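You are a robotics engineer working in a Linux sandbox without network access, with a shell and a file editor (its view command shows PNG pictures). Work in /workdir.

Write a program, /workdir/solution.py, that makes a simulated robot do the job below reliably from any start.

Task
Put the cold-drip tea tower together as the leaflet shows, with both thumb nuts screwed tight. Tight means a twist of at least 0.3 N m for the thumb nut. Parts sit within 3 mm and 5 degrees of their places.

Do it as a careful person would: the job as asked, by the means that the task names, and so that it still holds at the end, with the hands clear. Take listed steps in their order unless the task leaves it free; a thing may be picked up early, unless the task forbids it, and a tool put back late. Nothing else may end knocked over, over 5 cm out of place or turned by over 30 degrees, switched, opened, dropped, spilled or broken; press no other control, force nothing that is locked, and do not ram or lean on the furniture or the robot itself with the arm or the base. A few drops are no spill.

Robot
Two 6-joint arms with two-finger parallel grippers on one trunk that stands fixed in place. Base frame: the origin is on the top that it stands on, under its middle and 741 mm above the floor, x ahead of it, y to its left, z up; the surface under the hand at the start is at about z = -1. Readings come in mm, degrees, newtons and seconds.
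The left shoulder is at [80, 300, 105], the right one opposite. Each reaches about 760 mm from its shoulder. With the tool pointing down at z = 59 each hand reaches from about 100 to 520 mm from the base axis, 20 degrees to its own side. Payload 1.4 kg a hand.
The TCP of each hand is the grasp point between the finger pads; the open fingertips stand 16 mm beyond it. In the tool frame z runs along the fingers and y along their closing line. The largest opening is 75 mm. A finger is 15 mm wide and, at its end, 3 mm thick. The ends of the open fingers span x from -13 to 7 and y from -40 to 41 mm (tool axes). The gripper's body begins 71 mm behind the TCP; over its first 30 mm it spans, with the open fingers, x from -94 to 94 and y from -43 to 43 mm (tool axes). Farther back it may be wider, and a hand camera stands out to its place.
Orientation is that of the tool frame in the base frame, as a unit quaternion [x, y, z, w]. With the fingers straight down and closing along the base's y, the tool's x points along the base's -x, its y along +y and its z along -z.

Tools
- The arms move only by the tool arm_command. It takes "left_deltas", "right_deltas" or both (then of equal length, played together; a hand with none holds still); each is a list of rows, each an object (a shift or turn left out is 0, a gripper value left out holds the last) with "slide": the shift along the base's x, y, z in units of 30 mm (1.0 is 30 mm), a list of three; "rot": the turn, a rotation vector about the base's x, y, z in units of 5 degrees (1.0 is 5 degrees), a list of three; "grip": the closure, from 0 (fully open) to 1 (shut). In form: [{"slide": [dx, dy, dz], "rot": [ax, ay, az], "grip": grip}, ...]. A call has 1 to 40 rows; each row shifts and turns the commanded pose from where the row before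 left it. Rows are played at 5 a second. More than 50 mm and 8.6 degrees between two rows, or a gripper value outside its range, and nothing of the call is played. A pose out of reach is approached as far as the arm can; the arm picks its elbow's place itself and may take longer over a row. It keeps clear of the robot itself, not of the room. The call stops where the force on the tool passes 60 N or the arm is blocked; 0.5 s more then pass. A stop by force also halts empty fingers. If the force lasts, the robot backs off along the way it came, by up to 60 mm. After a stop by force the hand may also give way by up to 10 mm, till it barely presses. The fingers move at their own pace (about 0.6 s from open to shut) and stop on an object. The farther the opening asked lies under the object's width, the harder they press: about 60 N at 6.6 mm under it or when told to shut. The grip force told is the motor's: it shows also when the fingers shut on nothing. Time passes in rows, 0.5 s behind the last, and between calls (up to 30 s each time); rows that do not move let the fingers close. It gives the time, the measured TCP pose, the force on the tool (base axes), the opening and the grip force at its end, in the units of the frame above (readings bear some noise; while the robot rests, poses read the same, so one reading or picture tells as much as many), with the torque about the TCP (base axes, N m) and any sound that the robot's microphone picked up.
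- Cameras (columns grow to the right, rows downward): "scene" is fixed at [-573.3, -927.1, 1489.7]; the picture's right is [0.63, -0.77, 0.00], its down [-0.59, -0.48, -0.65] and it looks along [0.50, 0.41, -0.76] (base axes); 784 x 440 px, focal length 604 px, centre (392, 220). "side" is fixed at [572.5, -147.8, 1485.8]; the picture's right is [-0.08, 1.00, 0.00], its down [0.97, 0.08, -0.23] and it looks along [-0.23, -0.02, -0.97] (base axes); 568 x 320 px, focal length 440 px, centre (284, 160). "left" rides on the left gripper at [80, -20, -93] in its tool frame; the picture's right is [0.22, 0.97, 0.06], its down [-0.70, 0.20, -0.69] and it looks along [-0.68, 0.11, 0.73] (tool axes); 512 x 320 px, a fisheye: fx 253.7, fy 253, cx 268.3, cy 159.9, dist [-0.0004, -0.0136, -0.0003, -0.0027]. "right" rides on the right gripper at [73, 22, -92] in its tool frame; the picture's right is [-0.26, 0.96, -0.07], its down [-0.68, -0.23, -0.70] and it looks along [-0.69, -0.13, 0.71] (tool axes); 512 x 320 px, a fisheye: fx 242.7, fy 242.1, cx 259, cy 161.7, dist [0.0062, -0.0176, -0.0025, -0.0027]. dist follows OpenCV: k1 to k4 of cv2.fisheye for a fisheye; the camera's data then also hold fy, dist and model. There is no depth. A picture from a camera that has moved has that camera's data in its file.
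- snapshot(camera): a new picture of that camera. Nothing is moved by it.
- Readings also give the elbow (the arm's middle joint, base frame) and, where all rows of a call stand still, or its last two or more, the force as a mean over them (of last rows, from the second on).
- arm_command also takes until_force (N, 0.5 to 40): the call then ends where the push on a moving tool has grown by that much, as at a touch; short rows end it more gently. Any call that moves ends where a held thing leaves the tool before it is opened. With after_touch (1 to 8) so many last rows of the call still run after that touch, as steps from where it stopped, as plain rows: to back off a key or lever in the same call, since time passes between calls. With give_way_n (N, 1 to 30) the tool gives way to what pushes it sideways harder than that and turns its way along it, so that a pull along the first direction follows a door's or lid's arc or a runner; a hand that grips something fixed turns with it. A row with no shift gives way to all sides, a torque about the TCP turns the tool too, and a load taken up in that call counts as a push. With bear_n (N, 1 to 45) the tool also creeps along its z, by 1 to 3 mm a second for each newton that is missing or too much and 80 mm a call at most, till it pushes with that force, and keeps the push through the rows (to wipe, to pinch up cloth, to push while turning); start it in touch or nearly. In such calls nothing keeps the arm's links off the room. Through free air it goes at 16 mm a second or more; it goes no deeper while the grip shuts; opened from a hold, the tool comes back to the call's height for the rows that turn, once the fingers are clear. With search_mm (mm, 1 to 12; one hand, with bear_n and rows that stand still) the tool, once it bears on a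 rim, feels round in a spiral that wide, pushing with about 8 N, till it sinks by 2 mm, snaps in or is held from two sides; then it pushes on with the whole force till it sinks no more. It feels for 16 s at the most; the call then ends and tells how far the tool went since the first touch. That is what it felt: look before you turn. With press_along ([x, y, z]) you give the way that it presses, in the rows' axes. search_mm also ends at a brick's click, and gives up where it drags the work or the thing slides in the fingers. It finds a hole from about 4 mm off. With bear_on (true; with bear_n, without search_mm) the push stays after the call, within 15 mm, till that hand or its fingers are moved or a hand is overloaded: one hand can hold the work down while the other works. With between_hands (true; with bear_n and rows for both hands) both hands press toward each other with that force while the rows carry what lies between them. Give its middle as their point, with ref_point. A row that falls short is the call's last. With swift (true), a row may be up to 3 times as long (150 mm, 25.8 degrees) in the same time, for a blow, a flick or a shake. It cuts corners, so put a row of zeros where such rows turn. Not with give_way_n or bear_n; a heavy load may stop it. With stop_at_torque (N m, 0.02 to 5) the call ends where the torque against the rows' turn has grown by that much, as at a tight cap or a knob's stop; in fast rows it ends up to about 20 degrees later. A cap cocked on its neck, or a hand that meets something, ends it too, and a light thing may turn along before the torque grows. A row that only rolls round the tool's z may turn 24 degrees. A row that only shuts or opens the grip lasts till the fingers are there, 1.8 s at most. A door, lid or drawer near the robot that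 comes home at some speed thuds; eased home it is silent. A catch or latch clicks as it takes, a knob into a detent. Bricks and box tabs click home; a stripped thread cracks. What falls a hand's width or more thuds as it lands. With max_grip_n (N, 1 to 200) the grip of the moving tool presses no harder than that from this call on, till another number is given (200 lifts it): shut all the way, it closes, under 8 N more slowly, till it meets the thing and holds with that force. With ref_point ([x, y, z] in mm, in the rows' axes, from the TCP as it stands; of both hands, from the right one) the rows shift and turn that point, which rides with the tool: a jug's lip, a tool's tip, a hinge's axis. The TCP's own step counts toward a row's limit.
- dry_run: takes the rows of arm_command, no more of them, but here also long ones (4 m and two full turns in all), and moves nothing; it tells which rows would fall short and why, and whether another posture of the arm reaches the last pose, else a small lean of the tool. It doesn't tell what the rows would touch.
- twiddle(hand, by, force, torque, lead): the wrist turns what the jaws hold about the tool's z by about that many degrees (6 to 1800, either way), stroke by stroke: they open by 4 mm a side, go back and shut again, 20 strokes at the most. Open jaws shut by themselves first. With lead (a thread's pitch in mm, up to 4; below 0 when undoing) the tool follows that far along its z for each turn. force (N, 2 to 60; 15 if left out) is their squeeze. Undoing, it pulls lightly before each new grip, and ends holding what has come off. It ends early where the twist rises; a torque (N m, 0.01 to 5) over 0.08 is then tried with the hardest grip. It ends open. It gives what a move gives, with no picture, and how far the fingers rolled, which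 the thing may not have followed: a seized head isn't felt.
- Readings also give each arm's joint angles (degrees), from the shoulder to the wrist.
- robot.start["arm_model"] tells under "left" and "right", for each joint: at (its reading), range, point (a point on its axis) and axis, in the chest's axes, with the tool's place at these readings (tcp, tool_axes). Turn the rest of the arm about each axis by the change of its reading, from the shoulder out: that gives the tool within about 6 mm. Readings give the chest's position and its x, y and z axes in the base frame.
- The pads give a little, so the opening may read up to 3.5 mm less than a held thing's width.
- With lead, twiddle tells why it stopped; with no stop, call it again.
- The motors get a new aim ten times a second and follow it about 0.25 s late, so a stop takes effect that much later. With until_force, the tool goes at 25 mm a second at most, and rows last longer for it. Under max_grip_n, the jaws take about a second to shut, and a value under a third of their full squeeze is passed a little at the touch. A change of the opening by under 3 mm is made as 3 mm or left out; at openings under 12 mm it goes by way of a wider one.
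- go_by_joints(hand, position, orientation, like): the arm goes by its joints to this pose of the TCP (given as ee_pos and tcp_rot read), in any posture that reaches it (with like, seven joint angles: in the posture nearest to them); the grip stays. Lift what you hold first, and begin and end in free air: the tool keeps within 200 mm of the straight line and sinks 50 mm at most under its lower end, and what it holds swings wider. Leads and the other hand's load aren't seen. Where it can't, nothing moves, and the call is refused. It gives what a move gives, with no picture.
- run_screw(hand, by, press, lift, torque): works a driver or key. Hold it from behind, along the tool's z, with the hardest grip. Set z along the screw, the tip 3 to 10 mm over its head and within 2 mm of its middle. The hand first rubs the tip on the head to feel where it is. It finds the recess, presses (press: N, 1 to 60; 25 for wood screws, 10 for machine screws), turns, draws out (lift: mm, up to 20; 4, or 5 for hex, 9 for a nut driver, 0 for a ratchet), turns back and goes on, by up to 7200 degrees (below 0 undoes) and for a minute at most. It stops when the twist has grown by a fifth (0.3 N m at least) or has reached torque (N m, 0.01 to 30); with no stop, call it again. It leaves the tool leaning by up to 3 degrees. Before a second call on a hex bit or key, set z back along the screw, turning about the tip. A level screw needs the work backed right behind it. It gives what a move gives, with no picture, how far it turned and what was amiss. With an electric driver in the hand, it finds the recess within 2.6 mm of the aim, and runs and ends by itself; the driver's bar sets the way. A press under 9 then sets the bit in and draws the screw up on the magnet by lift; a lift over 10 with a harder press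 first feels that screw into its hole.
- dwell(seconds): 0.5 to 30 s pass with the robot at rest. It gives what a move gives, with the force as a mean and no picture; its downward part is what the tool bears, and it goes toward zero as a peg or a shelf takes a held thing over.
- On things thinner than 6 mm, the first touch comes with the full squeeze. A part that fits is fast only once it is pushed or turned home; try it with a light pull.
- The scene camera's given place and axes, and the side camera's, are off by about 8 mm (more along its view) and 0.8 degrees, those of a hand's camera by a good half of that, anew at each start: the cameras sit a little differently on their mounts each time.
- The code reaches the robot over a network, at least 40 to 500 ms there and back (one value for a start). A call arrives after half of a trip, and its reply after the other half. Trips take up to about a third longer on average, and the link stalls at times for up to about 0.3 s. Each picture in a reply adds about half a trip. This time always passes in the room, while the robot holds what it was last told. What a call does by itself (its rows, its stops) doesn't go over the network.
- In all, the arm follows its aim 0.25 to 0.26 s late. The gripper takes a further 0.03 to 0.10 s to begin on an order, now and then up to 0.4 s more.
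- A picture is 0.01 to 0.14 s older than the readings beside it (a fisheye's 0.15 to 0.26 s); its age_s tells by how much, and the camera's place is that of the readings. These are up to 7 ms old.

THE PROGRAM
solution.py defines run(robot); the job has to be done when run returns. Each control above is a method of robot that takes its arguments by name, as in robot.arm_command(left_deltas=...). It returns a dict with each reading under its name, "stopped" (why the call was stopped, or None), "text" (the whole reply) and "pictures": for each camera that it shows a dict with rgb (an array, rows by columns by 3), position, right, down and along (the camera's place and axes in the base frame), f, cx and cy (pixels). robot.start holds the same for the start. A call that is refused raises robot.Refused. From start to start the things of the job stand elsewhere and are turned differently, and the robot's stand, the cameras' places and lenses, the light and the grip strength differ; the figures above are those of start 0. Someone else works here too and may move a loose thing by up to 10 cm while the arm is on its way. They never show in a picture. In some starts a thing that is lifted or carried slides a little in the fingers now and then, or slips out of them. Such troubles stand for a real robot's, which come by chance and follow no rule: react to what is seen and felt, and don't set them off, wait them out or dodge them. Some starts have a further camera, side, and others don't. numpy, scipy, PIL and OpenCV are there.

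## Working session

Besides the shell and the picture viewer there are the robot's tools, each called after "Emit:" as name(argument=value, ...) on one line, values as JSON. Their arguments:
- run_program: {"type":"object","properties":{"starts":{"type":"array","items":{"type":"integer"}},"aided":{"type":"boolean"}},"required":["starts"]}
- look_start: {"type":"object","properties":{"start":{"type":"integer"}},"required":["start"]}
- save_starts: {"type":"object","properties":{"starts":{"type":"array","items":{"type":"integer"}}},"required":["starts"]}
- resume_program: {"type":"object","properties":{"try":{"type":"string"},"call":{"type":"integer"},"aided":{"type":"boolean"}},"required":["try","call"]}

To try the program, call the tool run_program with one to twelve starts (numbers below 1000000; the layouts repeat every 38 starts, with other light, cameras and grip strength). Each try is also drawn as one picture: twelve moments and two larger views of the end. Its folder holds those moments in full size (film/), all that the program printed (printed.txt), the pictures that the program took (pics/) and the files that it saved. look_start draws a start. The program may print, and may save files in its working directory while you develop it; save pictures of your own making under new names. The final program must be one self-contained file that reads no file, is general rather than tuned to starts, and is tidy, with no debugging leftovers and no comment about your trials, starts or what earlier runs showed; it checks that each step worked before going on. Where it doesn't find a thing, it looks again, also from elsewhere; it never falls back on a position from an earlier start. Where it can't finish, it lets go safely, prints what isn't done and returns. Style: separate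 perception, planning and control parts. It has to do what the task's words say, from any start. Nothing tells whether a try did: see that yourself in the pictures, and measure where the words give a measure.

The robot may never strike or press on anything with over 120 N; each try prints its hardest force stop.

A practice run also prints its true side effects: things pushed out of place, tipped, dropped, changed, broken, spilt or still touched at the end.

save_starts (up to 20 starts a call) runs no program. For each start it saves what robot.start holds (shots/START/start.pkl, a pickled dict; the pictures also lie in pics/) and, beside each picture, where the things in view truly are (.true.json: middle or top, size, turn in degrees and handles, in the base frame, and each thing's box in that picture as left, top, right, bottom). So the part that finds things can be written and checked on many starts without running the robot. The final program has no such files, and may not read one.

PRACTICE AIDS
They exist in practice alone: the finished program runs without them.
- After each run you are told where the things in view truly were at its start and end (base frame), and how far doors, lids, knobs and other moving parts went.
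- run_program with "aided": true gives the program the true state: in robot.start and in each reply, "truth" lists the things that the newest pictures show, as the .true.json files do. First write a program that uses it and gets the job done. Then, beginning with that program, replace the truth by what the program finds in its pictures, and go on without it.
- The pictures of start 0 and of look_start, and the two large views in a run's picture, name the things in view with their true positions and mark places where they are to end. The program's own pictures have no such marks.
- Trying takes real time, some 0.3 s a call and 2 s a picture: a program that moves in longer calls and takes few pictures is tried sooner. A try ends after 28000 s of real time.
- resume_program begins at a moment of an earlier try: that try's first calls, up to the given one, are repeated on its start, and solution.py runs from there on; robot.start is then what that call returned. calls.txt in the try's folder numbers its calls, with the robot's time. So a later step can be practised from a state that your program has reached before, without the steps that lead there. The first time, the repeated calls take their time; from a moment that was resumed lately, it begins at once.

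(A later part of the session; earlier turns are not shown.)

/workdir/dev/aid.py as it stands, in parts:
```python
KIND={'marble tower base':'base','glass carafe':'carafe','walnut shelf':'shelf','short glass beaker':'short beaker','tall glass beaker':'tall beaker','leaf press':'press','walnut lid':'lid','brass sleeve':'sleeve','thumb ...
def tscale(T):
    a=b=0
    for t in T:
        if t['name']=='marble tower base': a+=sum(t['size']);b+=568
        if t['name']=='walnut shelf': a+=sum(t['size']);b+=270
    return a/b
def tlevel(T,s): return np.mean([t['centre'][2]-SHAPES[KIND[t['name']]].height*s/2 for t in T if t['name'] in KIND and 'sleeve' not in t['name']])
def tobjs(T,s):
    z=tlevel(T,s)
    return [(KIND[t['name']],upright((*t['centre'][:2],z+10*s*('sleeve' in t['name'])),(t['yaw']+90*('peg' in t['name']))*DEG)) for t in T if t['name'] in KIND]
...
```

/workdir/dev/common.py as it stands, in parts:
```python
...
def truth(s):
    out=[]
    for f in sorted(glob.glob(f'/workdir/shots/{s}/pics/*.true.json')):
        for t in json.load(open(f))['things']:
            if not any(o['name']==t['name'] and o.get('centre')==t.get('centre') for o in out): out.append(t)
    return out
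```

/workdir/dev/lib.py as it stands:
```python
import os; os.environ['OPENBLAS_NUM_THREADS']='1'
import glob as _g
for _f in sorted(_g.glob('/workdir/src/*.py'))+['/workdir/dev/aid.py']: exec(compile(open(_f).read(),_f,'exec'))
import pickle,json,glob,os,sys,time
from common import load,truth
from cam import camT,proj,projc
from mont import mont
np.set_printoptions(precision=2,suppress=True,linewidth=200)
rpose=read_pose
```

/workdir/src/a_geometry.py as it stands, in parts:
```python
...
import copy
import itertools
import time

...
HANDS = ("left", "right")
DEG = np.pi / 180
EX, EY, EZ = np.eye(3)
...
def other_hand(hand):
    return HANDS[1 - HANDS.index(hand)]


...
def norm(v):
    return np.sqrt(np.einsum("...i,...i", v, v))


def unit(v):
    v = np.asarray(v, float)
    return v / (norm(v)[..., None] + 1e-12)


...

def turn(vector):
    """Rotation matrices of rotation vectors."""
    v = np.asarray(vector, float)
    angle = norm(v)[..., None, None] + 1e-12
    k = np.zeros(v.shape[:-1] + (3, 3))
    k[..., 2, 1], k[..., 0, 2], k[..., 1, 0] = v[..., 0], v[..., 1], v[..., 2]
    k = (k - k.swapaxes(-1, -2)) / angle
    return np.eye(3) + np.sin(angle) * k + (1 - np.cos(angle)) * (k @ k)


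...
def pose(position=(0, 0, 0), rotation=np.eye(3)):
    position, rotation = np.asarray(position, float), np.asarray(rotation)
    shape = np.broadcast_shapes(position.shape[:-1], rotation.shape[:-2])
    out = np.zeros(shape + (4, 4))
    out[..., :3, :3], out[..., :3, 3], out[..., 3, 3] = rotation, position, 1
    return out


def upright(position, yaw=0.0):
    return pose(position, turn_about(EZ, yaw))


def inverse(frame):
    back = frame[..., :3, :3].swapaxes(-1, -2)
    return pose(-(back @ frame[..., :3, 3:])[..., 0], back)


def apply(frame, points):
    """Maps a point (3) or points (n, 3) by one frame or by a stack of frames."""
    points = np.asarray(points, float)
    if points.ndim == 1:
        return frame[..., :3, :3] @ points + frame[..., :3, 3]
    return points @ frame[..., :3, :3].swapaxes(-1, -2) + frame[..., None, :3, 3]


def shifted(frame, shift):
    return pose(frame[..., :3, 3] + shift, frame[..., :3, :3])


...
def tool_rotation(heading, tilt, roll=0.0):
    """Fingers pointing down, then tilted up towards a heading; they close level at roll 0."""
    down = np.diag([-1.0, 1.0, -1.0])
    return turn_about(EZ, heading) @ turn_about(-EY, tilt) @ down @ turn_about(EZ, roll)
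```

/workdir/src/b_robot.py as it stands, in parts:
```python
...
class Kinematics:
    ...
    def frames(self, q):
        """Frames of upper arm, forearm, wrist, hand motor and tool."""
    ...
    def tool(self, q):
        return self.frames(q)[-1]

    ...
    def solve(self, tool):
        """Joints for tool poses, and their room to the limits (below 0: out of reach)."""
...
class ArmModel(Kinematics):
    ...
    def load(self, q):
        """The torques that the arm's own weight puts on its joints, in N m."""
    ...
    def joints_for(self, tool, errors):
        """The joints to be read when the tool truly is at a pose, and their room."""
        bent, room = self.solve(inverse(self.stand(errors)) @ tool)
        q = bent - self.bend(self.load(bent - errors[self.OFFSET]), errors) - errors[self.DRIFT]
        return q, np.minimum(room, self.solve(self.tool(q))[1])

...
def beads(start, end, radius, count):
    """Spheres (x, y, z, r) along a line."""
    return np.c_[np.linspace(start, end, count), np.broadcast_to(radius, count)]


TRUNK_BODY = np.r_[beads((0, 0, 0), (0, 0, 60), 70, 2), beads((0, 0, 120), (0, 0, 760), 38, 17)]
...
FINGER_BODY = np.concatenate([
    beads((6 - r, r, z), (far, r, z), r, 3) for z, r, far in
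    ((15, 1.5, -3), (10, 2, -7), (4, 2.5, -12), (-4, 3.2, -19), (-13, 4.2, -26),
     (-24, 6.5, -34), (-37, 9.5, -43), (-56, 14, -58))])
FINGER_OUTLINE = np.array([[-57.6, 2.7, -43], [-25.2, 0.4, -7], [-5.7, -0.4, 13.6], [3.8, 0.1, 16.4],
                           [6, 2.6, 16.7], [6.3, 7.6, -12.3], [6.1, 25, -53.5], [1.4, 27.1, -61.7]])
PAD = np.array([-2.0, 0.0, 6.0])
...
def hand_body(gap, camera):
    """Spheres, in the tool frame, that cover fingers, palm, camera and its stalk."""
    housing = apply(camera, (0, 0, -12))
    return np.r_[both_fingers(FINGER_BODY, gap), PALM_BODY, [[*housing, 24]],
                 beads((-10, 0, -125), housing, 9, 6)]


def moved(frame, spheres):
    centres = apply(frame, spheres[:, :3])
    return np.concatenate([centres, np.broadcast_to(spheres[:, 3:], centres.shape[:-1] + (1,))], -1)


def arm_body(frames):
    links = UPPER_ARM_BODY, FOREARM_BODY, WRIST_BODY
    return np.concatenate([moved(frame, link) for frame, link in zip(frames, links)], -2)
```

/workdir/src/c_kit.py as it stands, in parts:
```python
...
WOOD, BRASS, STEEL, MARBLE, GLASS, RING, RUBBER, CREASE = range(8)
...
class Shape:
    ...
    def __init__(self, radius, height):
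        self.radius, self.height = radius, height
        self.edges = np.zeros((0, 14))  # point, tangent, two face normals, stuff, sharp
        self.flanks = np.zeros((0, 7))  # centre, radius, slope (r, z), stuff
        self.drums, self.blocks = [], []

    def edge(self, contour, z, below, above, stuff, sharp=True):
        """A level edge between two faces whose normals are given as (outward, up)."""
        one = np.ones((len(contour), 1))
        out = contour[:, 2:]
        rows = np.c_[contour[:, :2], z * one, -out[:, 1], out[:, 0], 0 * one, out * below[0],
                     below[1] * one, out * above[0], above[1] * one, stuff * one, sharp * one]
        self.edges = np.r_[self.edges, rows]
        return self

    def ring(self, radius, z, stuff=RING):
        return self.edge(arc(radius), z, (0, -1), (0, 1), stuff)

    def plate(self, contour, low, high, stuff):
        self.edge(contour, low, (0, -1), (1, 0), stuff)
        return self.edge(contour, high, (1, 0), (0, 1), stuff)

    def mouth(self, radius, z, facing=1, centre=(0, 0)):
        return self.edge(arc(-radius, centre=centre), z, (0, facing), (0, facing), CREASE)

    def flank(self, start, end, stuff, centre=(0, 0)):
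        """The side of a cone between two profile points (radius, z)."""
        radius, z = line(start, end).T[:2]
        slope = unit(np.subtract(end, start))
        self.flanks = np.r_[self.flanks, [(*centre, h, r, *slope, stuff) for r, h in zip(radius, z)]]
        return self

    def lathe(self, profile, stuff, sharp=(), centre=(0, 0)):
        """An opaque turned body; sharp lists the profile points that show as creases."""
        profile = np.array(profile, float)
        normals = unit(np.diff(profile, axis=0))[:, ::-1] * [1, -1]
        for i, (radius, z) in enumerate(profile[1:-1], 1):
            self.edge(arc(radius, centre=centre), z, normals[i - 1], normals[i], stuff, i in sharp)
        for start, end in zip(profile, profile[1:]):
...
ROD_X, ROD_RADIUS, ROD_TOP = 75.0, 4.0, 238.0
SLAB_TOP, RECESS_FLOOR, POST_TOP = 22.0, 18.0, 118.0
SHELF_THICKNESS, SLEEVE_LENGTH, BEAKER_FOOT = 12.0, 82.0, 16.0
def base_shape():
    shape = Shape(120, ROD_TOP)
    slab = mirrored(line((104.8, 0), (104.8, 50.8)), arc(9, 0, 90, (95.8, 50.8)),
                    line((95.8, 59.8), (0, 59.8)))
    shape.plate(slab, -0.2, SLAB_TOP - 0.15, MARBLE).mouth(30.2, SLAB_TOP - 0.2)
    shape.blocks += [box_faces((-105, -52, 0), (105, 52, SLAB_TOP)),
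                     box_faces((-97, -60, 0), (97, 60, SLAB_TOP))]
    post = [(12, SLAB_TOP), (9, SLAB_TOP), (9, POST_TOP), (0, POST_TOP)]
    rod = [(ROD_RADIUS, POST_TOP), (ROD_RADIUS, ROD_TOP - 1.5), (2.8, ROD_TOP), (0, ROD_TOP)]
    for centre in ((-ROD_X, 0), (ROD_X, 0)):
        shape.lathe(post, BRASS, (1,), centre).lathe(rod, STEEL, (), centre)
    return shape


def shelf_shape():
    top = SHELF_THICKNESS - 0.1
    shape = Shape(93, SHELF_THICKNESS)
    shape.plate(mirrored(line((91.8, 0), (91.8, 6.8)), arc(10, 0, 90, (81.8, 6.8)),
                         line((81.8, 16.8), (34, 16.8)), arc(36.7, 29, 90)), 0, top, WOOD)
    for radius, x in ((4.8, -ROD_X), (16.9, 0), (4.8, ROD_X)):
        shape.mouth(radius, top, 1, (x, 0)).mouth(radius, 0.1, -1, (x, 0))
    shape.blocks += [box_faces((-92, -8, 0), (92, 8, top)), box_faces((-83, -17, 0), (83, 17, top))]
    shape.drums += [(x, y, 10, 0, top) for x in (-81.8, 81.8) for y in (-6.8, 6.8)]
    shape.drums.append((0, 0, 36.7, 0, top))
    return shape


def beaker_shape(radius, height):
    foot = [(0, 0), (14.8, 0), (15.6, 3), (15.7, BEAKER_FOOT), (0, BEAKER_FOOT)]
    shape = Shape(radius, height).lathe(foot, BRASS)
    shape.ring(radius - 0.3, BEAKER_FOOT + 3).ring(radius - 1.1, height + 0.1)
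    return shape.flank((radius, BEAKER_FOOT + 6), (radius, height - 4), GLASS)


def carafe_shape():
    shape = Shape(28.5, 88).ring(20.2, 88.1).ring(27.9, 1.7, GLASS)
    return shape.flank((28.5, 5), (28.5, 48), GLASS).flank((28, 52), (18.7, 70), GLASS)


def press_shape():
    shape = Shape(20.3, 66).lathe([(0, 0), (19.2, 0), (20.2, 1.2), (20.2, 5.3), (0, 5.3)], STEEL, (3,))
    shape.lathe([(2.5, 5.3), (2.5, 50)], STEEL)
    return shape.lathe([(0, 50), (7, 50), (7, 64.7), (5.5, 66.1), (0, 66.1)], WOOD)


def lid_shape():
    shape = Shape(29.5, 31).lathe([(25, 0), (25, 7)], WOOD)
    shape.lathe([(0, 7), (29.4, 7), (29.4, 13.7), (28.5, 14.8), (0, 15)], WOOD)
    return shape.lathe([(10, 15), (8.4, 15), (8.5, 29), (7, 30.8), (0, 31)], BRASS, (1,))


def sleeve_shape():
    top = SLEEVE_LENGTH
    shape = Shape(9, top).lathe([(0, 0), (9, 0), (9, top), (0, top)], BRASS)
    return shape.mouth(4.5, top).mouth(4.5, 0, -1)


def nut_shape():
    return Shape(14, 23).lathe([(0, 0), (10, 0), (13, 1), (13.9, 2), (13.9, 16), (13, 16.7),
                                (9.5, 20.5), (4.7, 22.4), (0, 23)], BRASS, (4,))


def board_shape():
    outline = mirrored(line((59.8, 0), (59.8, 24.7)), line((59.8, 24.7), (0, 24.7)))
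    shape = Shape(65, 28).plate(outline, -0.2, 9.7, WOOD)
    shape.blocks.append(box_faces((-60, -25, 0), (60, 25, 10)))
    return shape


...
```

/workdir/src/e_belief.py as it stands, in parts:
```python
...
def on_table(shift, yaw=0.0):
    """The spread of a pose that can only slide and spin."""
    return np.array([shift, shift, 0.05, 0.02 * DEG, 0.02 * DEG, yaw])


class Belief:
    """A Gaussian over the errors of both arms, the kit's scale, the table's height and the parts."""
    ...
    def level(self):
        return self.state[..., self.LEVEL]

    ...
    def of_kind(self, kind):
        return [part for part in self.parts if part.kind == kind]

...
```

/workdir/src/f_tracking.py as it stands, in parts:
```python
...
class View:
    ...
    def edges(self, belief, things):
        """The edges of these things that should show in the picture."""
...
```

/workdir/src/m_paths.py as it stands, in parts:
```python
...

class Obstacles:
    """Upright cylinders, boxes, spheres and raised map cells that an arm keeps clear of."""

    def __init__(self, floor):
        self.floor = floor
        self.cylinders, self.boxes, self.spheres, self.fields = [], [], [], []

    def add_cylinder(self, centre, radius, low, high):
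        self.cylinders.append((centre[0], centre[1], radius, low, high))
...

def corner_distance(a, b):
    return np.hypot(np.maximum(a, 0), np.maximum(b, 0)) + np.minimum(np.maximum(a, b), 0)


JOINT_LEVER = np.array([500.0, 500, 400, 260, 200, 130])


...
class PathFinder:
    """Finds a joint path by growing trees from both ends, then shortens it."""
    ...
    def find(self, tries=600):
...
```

```bash
cd /workdir && python3 - <<'E'
s=open('src/c_kit.py').read()
s=s.replace('''        self.drums, self.blocks = [], []

''','''        self.drums, self.blocks = [], []
        self.tubes, self.slabs = [], []

    def tube(self, radius, low, high, bore=-99, x=0):
        self.tubes.append((x, bore, radius, low, high))
        return self

    def slab(self, length, width, low, high):
        self.slabs.append((length, width, low, high))
        return self

    def distance(self, points):
        """How far points are from the tubes and slabs that the part fills."""
        x, y, z = points.T
        parts = [(corner_distance(np.abs(x) - length, np.abs(y) - width), low, high)
                 for length, width, low, high in self.slabs]
        for centre, bore, radius, low, high in self.tubes:
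            out = np.hypot(x - centre, y)
            parts.append((np.maximum(out - radius, bore - out), low, high))
        return np.min([corner_distance(side, np.maximum(low - z, z - high)) for side, low, high in parts], 0)

    @functools.cached_property
    def body(self):
        """Spheres that stand in for the part while it is carried."""
        points, chosen = self.edges[:, :3], [0]
        apart = norm(points - points[0])
        while apart.max() > 11:
            chosen.append(apart.argmax())
            apart = np.minimum(apart, norm(points - points[chosen[-1]]))
        cores = [beads((x, 0, low + radius), (x, 0, high - radius), radius, 4)
                 for x, _, radius, low, high in self.tubes if high - low > 1.9 * radius]
        return np.concatenate([np.c_[points[chosen], np.full(len(chosen), 1.0)]] + cores)

''')
s=s.replace("""(1,), centre).lathe(rod, STEEL, (), centre)
    return shape
""","""(1,), centre).lathe(rod, STEEL, (), centre)
        shape.tube(9, 0, POST_TOP, x=centre[0]).tube(ROD_RADIUS, 0, ROD_TOP, x=centre[0])
    return shape.slab(105, 60, 0, SLAB_TOP)
""").replace("""36.7, 0, top))
    return shape
""","""36.7, 0, top))
    for x in (-82, -68, -54, -40, 40, 54, 68, 82):
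        shape.tube(17 if abs(x) > 80 else 18, 0, top, x=x)
    return shape.tube(36.7, 0, top, bore=17)
""").replace("""height + 0.1)
""","""height + 0.1)
    shape.tube(radius, 0, BEAKER_FOOT + 3).tube(radius, BEAKER_FOOT, height + 1, bore=radius - 2.5)
""").replace(""".ring(27.9, 1.7, GLASS)
""",""".ring(27.9, 1.7, GLASS)
    shape.tube(28.5, 0, 57).tube(24, 57, 64).tube(20.5, 64, 89)
""").replace("""(2.5, 50)], STEEL)
""","""(2.5, 50)], STEEL).tube(20.2, 0, 5.3).tube(2.5, 0, 50).tube(7, 50, 66)
""").replace("""(25, 7)], WOOD)
""","""(25, 7)], WOOD).tube(29.4, 0, 15).tube(8.5, 15, 31)
""").replace("""mouth(4.5, 0, -1)
""","""mouth(4.5, 0, -1).tube(9, 0, top)
""").replace("""BRASS, (4,))
""","""BRASS, (4,)).tube(14, 0, 23)
""").replace("""(60, 25, 10)))
    return shape
""","""(60, 25, 10)))
    return shape.slab(60, 25, 0, 10).slab(55, 5, 0, 28)
""")
open('src/c_kit.py','w').write(s)
s=open('src/a_geometry.py').read()
s=s.replace("import itertools\n","import functools\nimport itertools\n")
s=s.replace('''def turn(vector):''','''def corner_distance(a, b):
    """The signed distance to a corner, from those to its two faces."""
    return np.hypot(np.maximum(a, 0), np.maximum(b, 0)) + np.minimum(np.maximum(a, b), 0)


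def turn(vector):''')
open('src/a_geometry.py','w').write(s)
s=open('src/m_paths.py').read()
i=s.index('class Obstacles'); j=s.index('JOINT_LEVER =')
s=s[:i]+'''class Workspace:
    """What one arm has to keep clear of: table, room, parts, trunk, other arm and itself."""

    # For fingertips, fingers, palm with camera, arm, and the hand against its own arm.
    NEEDED = np.array([0.5, 1.5, 3.0, 12.0, 10.0])
    WELCOME = np.array([4.0, 6.0, 10.0, 20.0, 15.0])
    FAR = 70.0

    def __init__(self, belief, terrain, hand, joints):
        self.belief, self.terrain, self.hand = belief, terrain, hand
        self.frames = {part: belief.frame(part, joints) for part in belief.parts if part.carrier != hand}
        links = belief.links(other_hand(hand), joints[other_hand(hand)])
        other = np.r_[arm_body(links), moved(links[-1], ROUGH_HAND_BODY)]
        self.spheres = np.r_[TRUNK_BODY, other + [0, 0, 0, 12]]

    def changed(self, part, frame):
        """This workspace with a part elsewhere, or without it."""
        other = copy.copy(self)
        other.frames = {key: at for key, at in {**self.frames, part: frame}.items() if at is not None}
        return other

    def room(self, spheres):
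        """The distance from each sphere to the nearest obstacle."""
        points, scale = spheres[..., :3].reshape(-1, 3), self.belief.scale
        best = np.minimum(points[:, 2] - self.belief.level, self.terrain.distance(points))
        for part, frame in self.frames.items():
            local = (points - frame[:3, 3]) @ frame[:3, :3] / scale
            near = (norm(local[:, :2]) < part.shape.radius + self.FAR) & (local[:, 2] < part.shape.height + self.FAR)
            if near.any():
                best[near] = np.minimum(best[near], scale * part.shape.distance(local[near]))
        best = np.minimum(best, sphere_distance(points, self.spheres))
        return best.reshape(spheres.shape[:-1]) - spheres[..., 3]

    def margins(self, q, gap):
        """For a stack of postures, the room of each piece of the arm beyond what it needs."""
        links, mount = self.belief.links(self.hand, q), self.belief.mount(self.hand)
        spheres = hand_body(gap, mount)
        hand, arm = moved(links[-1], spheres), arm_body(links)
        room = self.room(np.concatenate([hand, arm[:, 2:]], 1))
        group = np.full(room.shape[1], 3)
        group[:len(spheres)] = np.digitize(-spheres[:, 2], [0, 70])
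        rough = hand[:, spheres[:, 3] > 9]
        rough = np.concatenate([rough, hand[:, [0, len(FINGER_BODY)]]], 1)
        own = (sphere_distance(rough[..., :3], arm[:, :13]) - rough[..., 3]).min(1)
        return np.stack([room[:, group == i].min(1) for i in range(4)] + [own], 1) - self.NEEDED

    def strain(self, tools, gap, where=True):
        """How awkward it is to have the tool at these poses; infinite where it cannot be."""
        q, room = self.belief.joints_for(self.hand, tools)
        reached = np.flatnonzero((room > 0.5 * DEG) & where)
        cost = np.full(room.size, np.inf)
        for some in np.array_split(reached, len(reached) // 300 + 1) if len(reached) else []:
            margins = self.margins(q.reshape(-1, 6)[some], gap)
            tight = np.exp(-margins.clip(0) / self.WELCOME).sum(1) + np.exp(-room.ravel()[some] / (5 * DEG))
            cost[some] = np.where(margins.min(1) > 0, tight, np.inf)
        return cost.reshape(room.shape)

    def path(self, start, goal, gap, load=None):
        """A clear joint path; load holds the spheres of a carried part in the tool frame."""
        model = self.belief.models[self.hand]

        def clearance(q):
            room = (self.margins(q, gap) + [0, 0, 0, 0, 20]).min(1)
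            if load is not None:
                links = self.belief.links(self.hand, q)
                carried = moved(links[-1], load)
                own = sphere_distance(carried[..., :3], arm_body(links)[:, :13]) - carried[..., 3]
                room = np.minimum(room, np.minimum(self.room(carried), own).min(1))
            back, spare = model.solve(model.tool(q))
            return np.where(np.abs(back - q).max(1) < 1e-3, np.minimum(room, 22 + 1500 * spare), -99)

        return PathFinder(clearance, start, goal, 22, np.random.default_rng(0)).find()


def sphere_distance(points, spheres):
    """The distance from each point to the nearest of some spheres."""
    centres = spheres[..., :3]
    square = (norm(points)[..., None] ** 2 - 2 * points @ centres.swapaxes(-1, -2)
              + norm(centres)[..., None, :] ** 2)
    return (np.sqrt(np.abs(square)) - spheres[..., None, :, 3]).min(-1)


'''+s[j:]
open('src/m_paths.py','w').write(s)
s=open('src/b_robot.py').read()
s=s.replace('''FINGER_OUTLINE =''','''ROUGH_HAND_BODY = np.array([[0, 0, -10, 50], [-40, 0, -75, 75], [-44, 0, -160, 40], [70, 0, -105, 55.0]])
FINGER_OUTLINE =''',1)
open('src/b_robot.py','w').write(s)
E
cat > src/n_plans.py <<'E'


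# =============================================================================
# Planning: the leaflet's steps, grasps and transfers
# =============================================================================

# Where a part's foot ends in the base's frame (x, z), the height at which it meets
# its guide, and how well it has to be lined up there.
Step = collections.namedtuple("Step", "name kind x z entry tolerance")
LOWER_DECK = POST_TOP + SHELF_THICKNESS
UPPER_DECK = LOWER_DECK + SLEEVE_LENGTH + SHELF_THICKNESS
STEPS = [
    Step("carafe", "carafe", 0, RECESS_FLOOR, SLAB_TOP, 0.8),
    Step("lower shelf", "shelf", 0, POST_TOP, ROD_TOP, 0.7),
    Step("short beaker", "short beaker", 0, LOWER_DECK - BEAKER_FOOT, LOWER_DECK, 0.8),
    Step("leaf press", "press", 0, LOWER_DECK + 3, LOWER_DECK + 51, 1.0),
    Step("first sleeve", "sleeve", -ROD_X, LOWER_DECK, ROD_TOP, 0.6),
    Step("second sleeve", "sleeve", ROD_X, LOWER_DECK, ROD_TOP, 0.6),
    Step("upper shelf", "shelf", 0, UPPER_DECK - SHELF_THICKNESS, ROD_TOP, 0.7),
    Step("first thumb nut", "nut", -ROD_X, ROD_TOP - 4, ROD_TOP, 0.6),
    Step("second thumb nut", "nut", ROD_X, ROD_TOP - 4, ROD_TOP, 0.6),
    Step("tall beaker", "tall beaker", 0, UPPER_DECK - BEAKER_FOOT, UPPER_DECK, 0.8),
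    Step("lid", "lid", 0, UPPER_DECK + 71, UPPER_DECK + 79, 0.8)]

# A part's width between the pads, the heights on it that the fingertips may come down to,
# and the squeeze.
Handle = collections.namedtuple("Handle", "width heights squeeze")
HANDLES = {"carafe": Handle(39, (70,), 30), "shelf": Handle(20, (2,), 200),
           "short beaker": Handle(50, (30, 40), 30), "tall beaker": Handle(58, (36, 50, 64), 30),
           "press": Handle(14, (50,), 200), "lid": Handle(17, (17.5,), 200),
           "sleeve": Handle(18, (24, 38), 200), "nut": Handle(28, (2.5,), 200)}
STAND_OFF, LIFT, HOVER = 55.0, 36.0, 10.0
TILTS = np.arange(-55, 76, 5) * DEG

Transfer = collections.namedtuple("Transfer", "hand grasp release goal cost")


def opening(kind, scale, spare):
    return min(HANDLES[kind].width * scale + (0.7 if kind == "shelf" else 1) * spare, 75)


def hold(point, heading, tilt):
    """The tool pose with the pads over a point and the fingertips at its height."""
    rotation = tool_rotation(heading, tilt)
    tips = (FINGER_OUTLINE[1:5] @ rotation[2]).min()
    return pose(np.subtract(point, np.r_[(rotation @ PAD)[:2], tips]), rotation)


def holds(kind, scale):
    """Tool poses in a part's frame, a cost for each, and the spins that leave the part the same."""
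    if kind == "shelf":
        angles = np.array([45, 55, 65, 75, 90, 105, 115, 125, 135]) * DEG
        spots = [((26.8 * scale * np.cos(a), 26.8 * scale * np.sin(a), 2), a + side)
                 for a in angles for side in (-np.pi / 2, np.pi / 2)]
        spins = np.array([0, np.pi])
    else:
        spots = [((0, 0, height * scale), 0) for height in HANDLES[kind].heights]
        spins = np.arange(0, 360, 7.5) * DEG
    tools = np.array([hold(point, heading, tilt) for point, heading in spots for tilt in TILTS])
    cost = np.tile(0.4 * (TILTS < 0) + 0.3 * (TILTS - 25 * DEG) ** 2, len(spots))
    return tools, cost, upright((0, 0, 0), spins)


def backed(tools, distance):
    return shifted(tools, -distance * tools[..., :3, 2])


def worst_strain(stages, where=True):
    """The greatest strain over stages of (workspace, tool poses, opening)."""
    cost = np.where(where, np.zeros(stages[0][1].shape[:-2]), np.inf)
    for space, tools, gap in stages:
        cost = np.maximum(cost, space.strain(tools, gap, np.isfinite(cost)))
    return cost


def ways_out(tools):
    """Shifts by which open fingers may leave a part: up, along themselves, or level."""
    along = tools[..., :3, 2]
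    return [32 * EZ + 0 * along, -45 * along, -40 * unit(along * [1, 1, 0]) + 6 * EZ]


def pick_strain(space, part, tools, where=True):
    scale = space.belief.scale
    stages = [(space, backed(tools, d), opening(part.kind, scale, 20)) for d in (0, 20, STAND_OFF)]
    stages.append((space.changed(part, None), shifted(tools, LIFT * EZ), opening(part.kind, scale, 0)))
    return worst_strain(stages, where)


def place_strain(space, part, goal, drop, tools, where=True):
    scale = space.belief.scale
    before, after = space.changed(part, None), space.changed(part, goal)
    heights = np.linspace(drop + HOVER, 0, 2 + int(drop / 30))[:-1]
    stages = [(before, shifted(tools, z * EZ), opening(part.kind, scale, 0)) for z in heights]
    gap = opening(part.kind, scale, 14)
    cost = worst_strain(stages + [(after, tools, gap)], where)
    leave = [worst_strain([(after, shifted(tools, share * way), gap) for share in (1, 0.4)], np.isfinite(cost))
             for way in ways_out(tools)]
    return np.maximum(cost, np.min(leave, 0))


def plan_transfer(space, part, goal, drop):
    """The best way for one hand to take a part to a goal that it comes down to from above."""
    tools, liking, spins = holds(part.kind, space.belief.scale)
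    grasps, releases = (frame @ spins @ tools[:, None] for frame in (space.frames[part], goal))
    reached = (space.belief.joints_for(space.hand, grasps)[1] > 0).any(1, keepdims=True)
    place = place_strain(space, part, goal, drop, releases, reached)
    pick = pick_strain(space, part, grasps, np.isfinite(place).any(1, keepdims=True))
    cost = liking + pick.min(1) + place.min(1)
    i = cost.argmin()
    j, k = pick[i].argmin(), place[i].argmin()
    return Transfer(space.hand, grasps[i, j], releases[i, k], goal @ spins[k], cost[i])


def tool_for(part, local, goal, rotation):
    """The tool pose, turned about as given, that brings a held part to a goal."""
    if part.kind == "shelf":
        return goal @ inverse(local)
    axis = np.cross(rotation @ local[:3, 2], goal[:3, 2])
    rotation = turn(unit(axis) * np.arcsin(min(norm(axis), 1))) @ rotation
    return pose(goal[:3, 3] - rotation @ local[:3, 3], rotation)


def parked(hand):
    return np.array([25 if hand == "left" else -25, -35, 75, 60, 0, 0]) * DEG
E
cat >> dev/aid.py <<'E'
class TruthTerrain:
    def __init__(s,T): s.b=[(inverse(upright(t['centre'],t['yaw']*DEG)),np.array(t['size'])/2) for t in T if t['name'] not in KIND]+[(pose((-900,0,0)),np.array([100,2000,2000]))]
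    def distance(s,p):
        best=np.full(len(p),999.)
        for B,h in s.b:
            o=np.abs(apply(B,p))-h; best=np.minimum(best,corner_distance(corner_distance(o[:,0],o[:,1]),o[:,2]))
        return best
E
cat > dev/p1.py <<'E'
from lib import *
for st in map(int,sys.argv[1:]):
    s0=load(st); T=truth(st); b=Belief(s0); s=tscale(T); b.state[60]=s; b.state[61]=tlevel(T,s)
    for k,F in tobjs(T,s): b.add(k,F,on_table(1))
    ter=TruthTerrain(T); J={h:parked(h) for h in HANDS}; base=b.of_kind('base')[0]; line='%2d'%st; t=time.time()
    for step in STEPS:
        ps=[p for p in b.of_kind(step.kind) if p.carrier==TABLE]
        if not ps: line+=' | ?'; continue
        goal=b.frame(base)@pose(np.array([step.x,0,step.z])*s)
        pl=[(plan_transfer(Workspace(b,ter,h,J),p,goal,(step.entry-step.z)*s),p) for h in HANDS for p in ps]; P,p=min(pl,key=lambda e:e[0].cost)
        line+=' | %s '%step.kind[:3]+('%s%3.0f %.1f'%(P.hand[0],-np.arcsin(P.grasp[2,0])/DEG,P.cost) if np.isfinite(P.cost) else '--------')
        b.put(p,base,goal,np.zeros(6))
    print(line,'%.0fs'%(time.time()-t),flush=True)
E
cd dev; (python3 p1.py $(seq 0 18) > ../tmp/p1a.txt 2>&1 &) ; python3 p1.py $(seq 19 37) > ../tmp/p1b.txt 2>&1; sleep 20; cat ../tmp/p1a.txt ../tmp/p1b.txt
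```

```text
 0 | car l 60 1.3 | she l 40 2.6 | sho r 45 1.2 | pre r 45 1.0 | sle l 50 1.4 | sle l 50 1.4 | she r 30 2.7 | nut r 35 1.9 | nut l 40 1.9 | tal r 45 1.4 | lid r 50 2.3 6s
 1 | car r 40 1.4 | she l 30 2.1 | sho r 45 1.1 | pre r 40 0.9 | sle l 45 1.3 | sle l 45 1.3 | she l 30 2.1 | nut l 35 1.5 | nut l 40 1.8 | tal l 45 2.1 | lid r 45 1.8 8s
 2 | car r 55 1.4 | she r 25 2.1 | sho r 40 1.2 | pre r 40 0.9 | sle l 45 1.3 | sle l 45 1.4 | she l 30 2.1 | nut l 35 1.6 | nut l 40 2.0 | tal r 50 1.3 | lid -------- 7s
 3 | car l 55 1.4 | she l 30 2.3 | sho r 50 1.2 | pre r 50 0.9 | sle l 45 1.3 | sle l 45 1.9 | she l 30 2.3 | nut l 35 1.6 | nut l 40 2.1 | tal r 60 1.4 | lid l 50 2.5 6s
 4 | car r 60 1.4 | she r 25 2.4 | sho r 45 1.1 | pre r 45 0.9 | sle l 45 1.4 | sle l 50 1.3 | she l 35 2.6 | nut l 35 1.7 | nut r 35 1.9 | tal r 40 1.7 | lid r 45 2.0 6s
 5 | car r 50 1.5 | she l 35 2.2 | sho r 20 1.2 | pre r 30 1.0 | sle l 45 1.3 | sle l 50 1.4 | she l 35 2.1 | nut l 35 1.5 | nut r 35 2.0 | tal r 45 1.2 | lid r 40 2.3 7s
 6 | car l 50 1.4 | she r 25 2.1 | sho r 45 1.2 | pre r 25 1.3 | sle l 50 1.4 | sle l 45 1.4 | she l 35 2.1 | nut r 45 2.5 | nut l 35 1.5 | tal r 50 1.1 | lid r 45 1.9 7s
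 7 | car r 55 1.4 | she r 25 2.1 | sho r 50 1.3 | pre r 30 0.9 | sle l 45 1.4 | sle r 50 1.5 | she r 30 2.2 | nut r 30 1.8 | nut r 40 2.1 | tal r 35 1.4 | lid r 40 1.8 8s
 8 | car r 40 1.4 | she r 30 2.4 | sho r 45 1.2 | pre l 50 1.1 | sle l 45 1.3 | sle r 50 1.4 | she r 35 2.5 | nut l 35 1.7 | nut r 40 2.3 | tal r 50 1.5 | lid -------- 7s
 9 | car r 45 1.5 | she l 30 2.1 | sho l 35 1.2 | pre l 40 0.9 | sle l 45 1.4 | sle l 45 1.3 | she l 30 2.0 | nut l 35 1.5 | nut l 35 1.5 | tal r 50 1.2 | lid r 45 2.0 7s
10 | car r 60 1.4 | she r 25 2.2 | sho r 45 1.1 | pre r 45 0.9 | sle l 45 1.3 | sle r 45 1.4 | she r 25 2.4 | nut r 35 1.7 | nut r 40 2.7 | tal r 50 1.3 | lid r 45 1.9 7s
11 | car l 55 1.3 | she l 25 2.3 | sho l 30 1.1 | pre l 45 0.9 | sle l 45 1.4 | sle l 45 1.4 | she l 30 2.0 | nut l 35 1.5 | nut r 45 2.9 | tal r 60 1.3 | lid l 45 1.9 7s
12 | car l 50 1.4 | she l 30 2.2 | sho r 45 1.7 | pre l 40 0.9 | sle l 45 1.4 | sle l 45 1.4 | she l 30 2.2 | nut l 35 1.5 | nut l 40 1.6 | tal r 50 1.1 | lid l 40 1.8 7s
13 | car r 55 1.3 | she l 35 2.2 | sho r 40 1.1 | pre l 40 0.9 | sle l 45 1.3 | sle l 45 1.3 | she l 30 2.1 | nut l 35 1.6 | nut r 35 1.6 | tal r 50 1.3 | lid r 45 2.0 7s
14 | car l 55 1.3 | she l 25 2.1 | sho r 50 1.5 | pre l 45 0.9 | sle l 45 1.3 | sle l 45 1.3 | she l 30 1.9 | nut l 35 1.5 | nut l 35 1.5 | tal l 50 1.2 | lid l 45 1.9 7s
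15 | car l 55 1.4 | she l 25 2.0 | sho r 45 1.1 | pre r 40 0.8 | sle l 45 1.4 | sle l 45 1.4 | she l 25 2.1 | nut l 35 1.6 | nut l 35 1.5 | tal r 50 1.2 | lid r 40 2.1 7s
16 | car l 60 1.3 | she l 30 2.3 | sho r 35 1.2 | pre r 50 1.0 | sle l 45 1.4 | sle l 50 1.4 | she l 35 2.1 | nut l 35 1.4 | nut l 35 1.6 | tal r 35 1.4 | lid r 40 1.8 7s
17 | car r 60 1.4 | she l 40 3.4 | sho r 40 1.2 | pre r 30 1.1 | sle r 50 1.5 | sle r 40 1.5 | she l 40 2.9 | nut l 35 1.5 | nut -------- | tal r 45 1.4 | lid r 45 2.2 7s
18 | car r 30 1.3 | she l 25 2.0 | sho l 25 1.4 | pre r 40 0.9 | sle l 45 1.4 | sle l 35 1.7 | she l 25 1.9 | nut l 35 1.5 | nut l 35 1.7 | tal r 50 1.1 | lid l 45 2.7 7s
19 | car l 60 1.4 | she -------- | sho r 55 1.7 | pre r 60 1.4 | sle l 65 2.2 | sle l 50 1.3 | she -------- | nut -------- | nut r 40 1.9 | tal l 60 1.6 | lid -------- 5s
20 | car r 55 1.3 | she l 35 2.7 | sho r 50 1.4 | pre r 50 0.9 | sle l 45 1.4 | sle -------- | she l 30 2.2 | nut l 35 1.7 | nut -------- | tal r 60 1.4 | lid l 50 2.7 5s
21 | car l 55 1.4 | she l 35 2.3 | sho r 45 1.3 | pre l 45 1.0 | sle l 45 1.3 | sle l 45 1.3 | she r 40 3.2 | nut l 35 1.5 | nut l 40 1.8 | tal l 50 1.4 | lid r 45 1.9 7s
22 | car r 60 1.3 | she l 35 2.3 | sho r 45 1.1 | pre r 45 0.9 | sle l 45 1.3 | sle l 45 1.3 | she l 30 2.1 | nut l 35 1.7 | nut l 35 1.6 | tal r 50 1.3 | lid l 45 1.9 7s
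23 | car r 35 1.4 | she l 35 2.2 | sho r 40 1.1 | pre r 45 0.9 | sle l 35 2.0 | sle l 50 1.7 | she r 30 2.1 | nut l 35 1.5 | nut l 45 2.2 | tal r 45 1.2 | lid r 40 1.8 7s
24 | car l 55 1.3 | she l 40 2.6 | sho r 30 1.3 | pre r 45 0.9 | sle l 45 1.5 | sle l 50 1.4 | she -------- | nut l 40 1.9 | nut l 45 2.5 | tal r 50 1.5 | lid r 50 2.4 6s
25 | car l 55 1.5 | she r 30 2.2 | sho r 45 1.1 | pre l 50 1.1 | sle l 45 1.3 | sle l 45 1.4 | she l 30 2.1 | nut l 35 1.5 | nut r 30 1.8 | tal r 40 1.5 | lid r 45 2.0 8s
26 | car r 45 1.4 | she r 30 2.1 | sho r 40 1.1 | pre r 45 0.9 | sle l 45 1.3 | sle l 45 1.3 | she l 30 2.3 | nut l 40 1.7 | nut l 40 1.8 | tal r 50 1.3 | lid r 45 1.9 7s
27 | car r 55 1.4 | she r 30 2.3 | sho r 45 1.1 | pre r 30 1.0 | sle r 50 1.4 | sle l 45 1.3 | she l 45 3.3 | nut r 35 1.6 | nut l 40 1.7 | tal r 50 1.2 | lid r 45 1.8 7s
28 | car r 15 1.5 | she r 30 2.2 | sho r 10 2.2 | pre r 40 0.9 | sle l 60 1.8 | sle l 45 1.3 | she r 25 2.2 | nut r 30 1.8 | nut l 35 1.6 | tal r 50 1.2 | lid r 45 2.0 6s
29 | car r 35 1.4 | she r 35 2.3 | sho r 40 1.1 | pre r 35 1.5 | sle r 50 1.4 | sle l 50 1.4 | she r 35 2.1 | nut r 45 2.5 | nut r 35 1.6 | tal r 50 1.1 | lid -------- 6s
30 | car l 60 1.7 | she l 35 2.4 | sho l 45 1.3 | pre l 50 1.1 | sle l 50 1.5 | sle l 45 1.3 | she l 35 2.2 | nut l 45 2.5 | nut l 40 1.9 | tal l 50 1.2 | lid l 50 2.4 5s
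31 | car l 55 1.4 | she l 30 2.2 | sho r 40 1.1 | pre r 35 1.0 | sle l 40 1.4 | sle l 45 1.5 | she l 30 2.2 | nut r 35 1.5 | nut l 40 1.6 | tal r 50 1.1 | lid r 40 1.9 8s
32 | car r 60 1.4 | she l 35 2.5 | sho r 45 1.2 | pre l 40 0.9 | sle l 45 1.3 | sle l 45 1.3 | she -------- | nut l 35 1.6 | nut r 35 1.7 | tal r 50 1.5 | lid l 45 2.9 6s
33 | car l 60 1.3 | she l 30 2.1 | sho l 50 1.2 | pre r 40 1.0 | sle l 45 1.4 | sle l 45 1.4 | she l 30 1.9 | nut l 40 1.7 | nut r 40 1.8 | tal r 50 1.1 | lid l 45 1.8 7s
34 | car l 55 1.3 | she r 30 2.3 | sho r 40 1.2 | pre r 40 0.9 | sle l 35 1.7 | sle r 50 1.6 | she l 40 2.5 | nut l 35 1.6 | nut -------- | tal l 55 1.2 | lid r 45 2.0 6s
35 | car l 60 1.4 | she l 35 2.3 | sho l 45 1.2 | pre l 50 0.9 | sle l 55 1.4 | sle l 45 1.3 | she l 35 2.2 | nut -------- | nut l 35 1.6 | tal l 60 1.6 | lid -------- 5s
36 | car l 60 1.4 | she l 40 2.7 | sho r 45 1.1 | pre r 50 0.9 | sle l 60 1.7 | sle l 45 1.3 | she l 40 2.6 | nut -------- | nut l 35 1.6 | tal l 55 1.6 | lid -------- 6s
37 | car r 40 1.6 | she r 40 3.3 | sho r 40 1.5 | pre r 50 1.0 | sle r 45 1.3 | sle r 60 1.9 | she r 40 2.6 | nut r 35 1.6 | nut -------- | tal r 55 1.4 | lid -------- 5s
```

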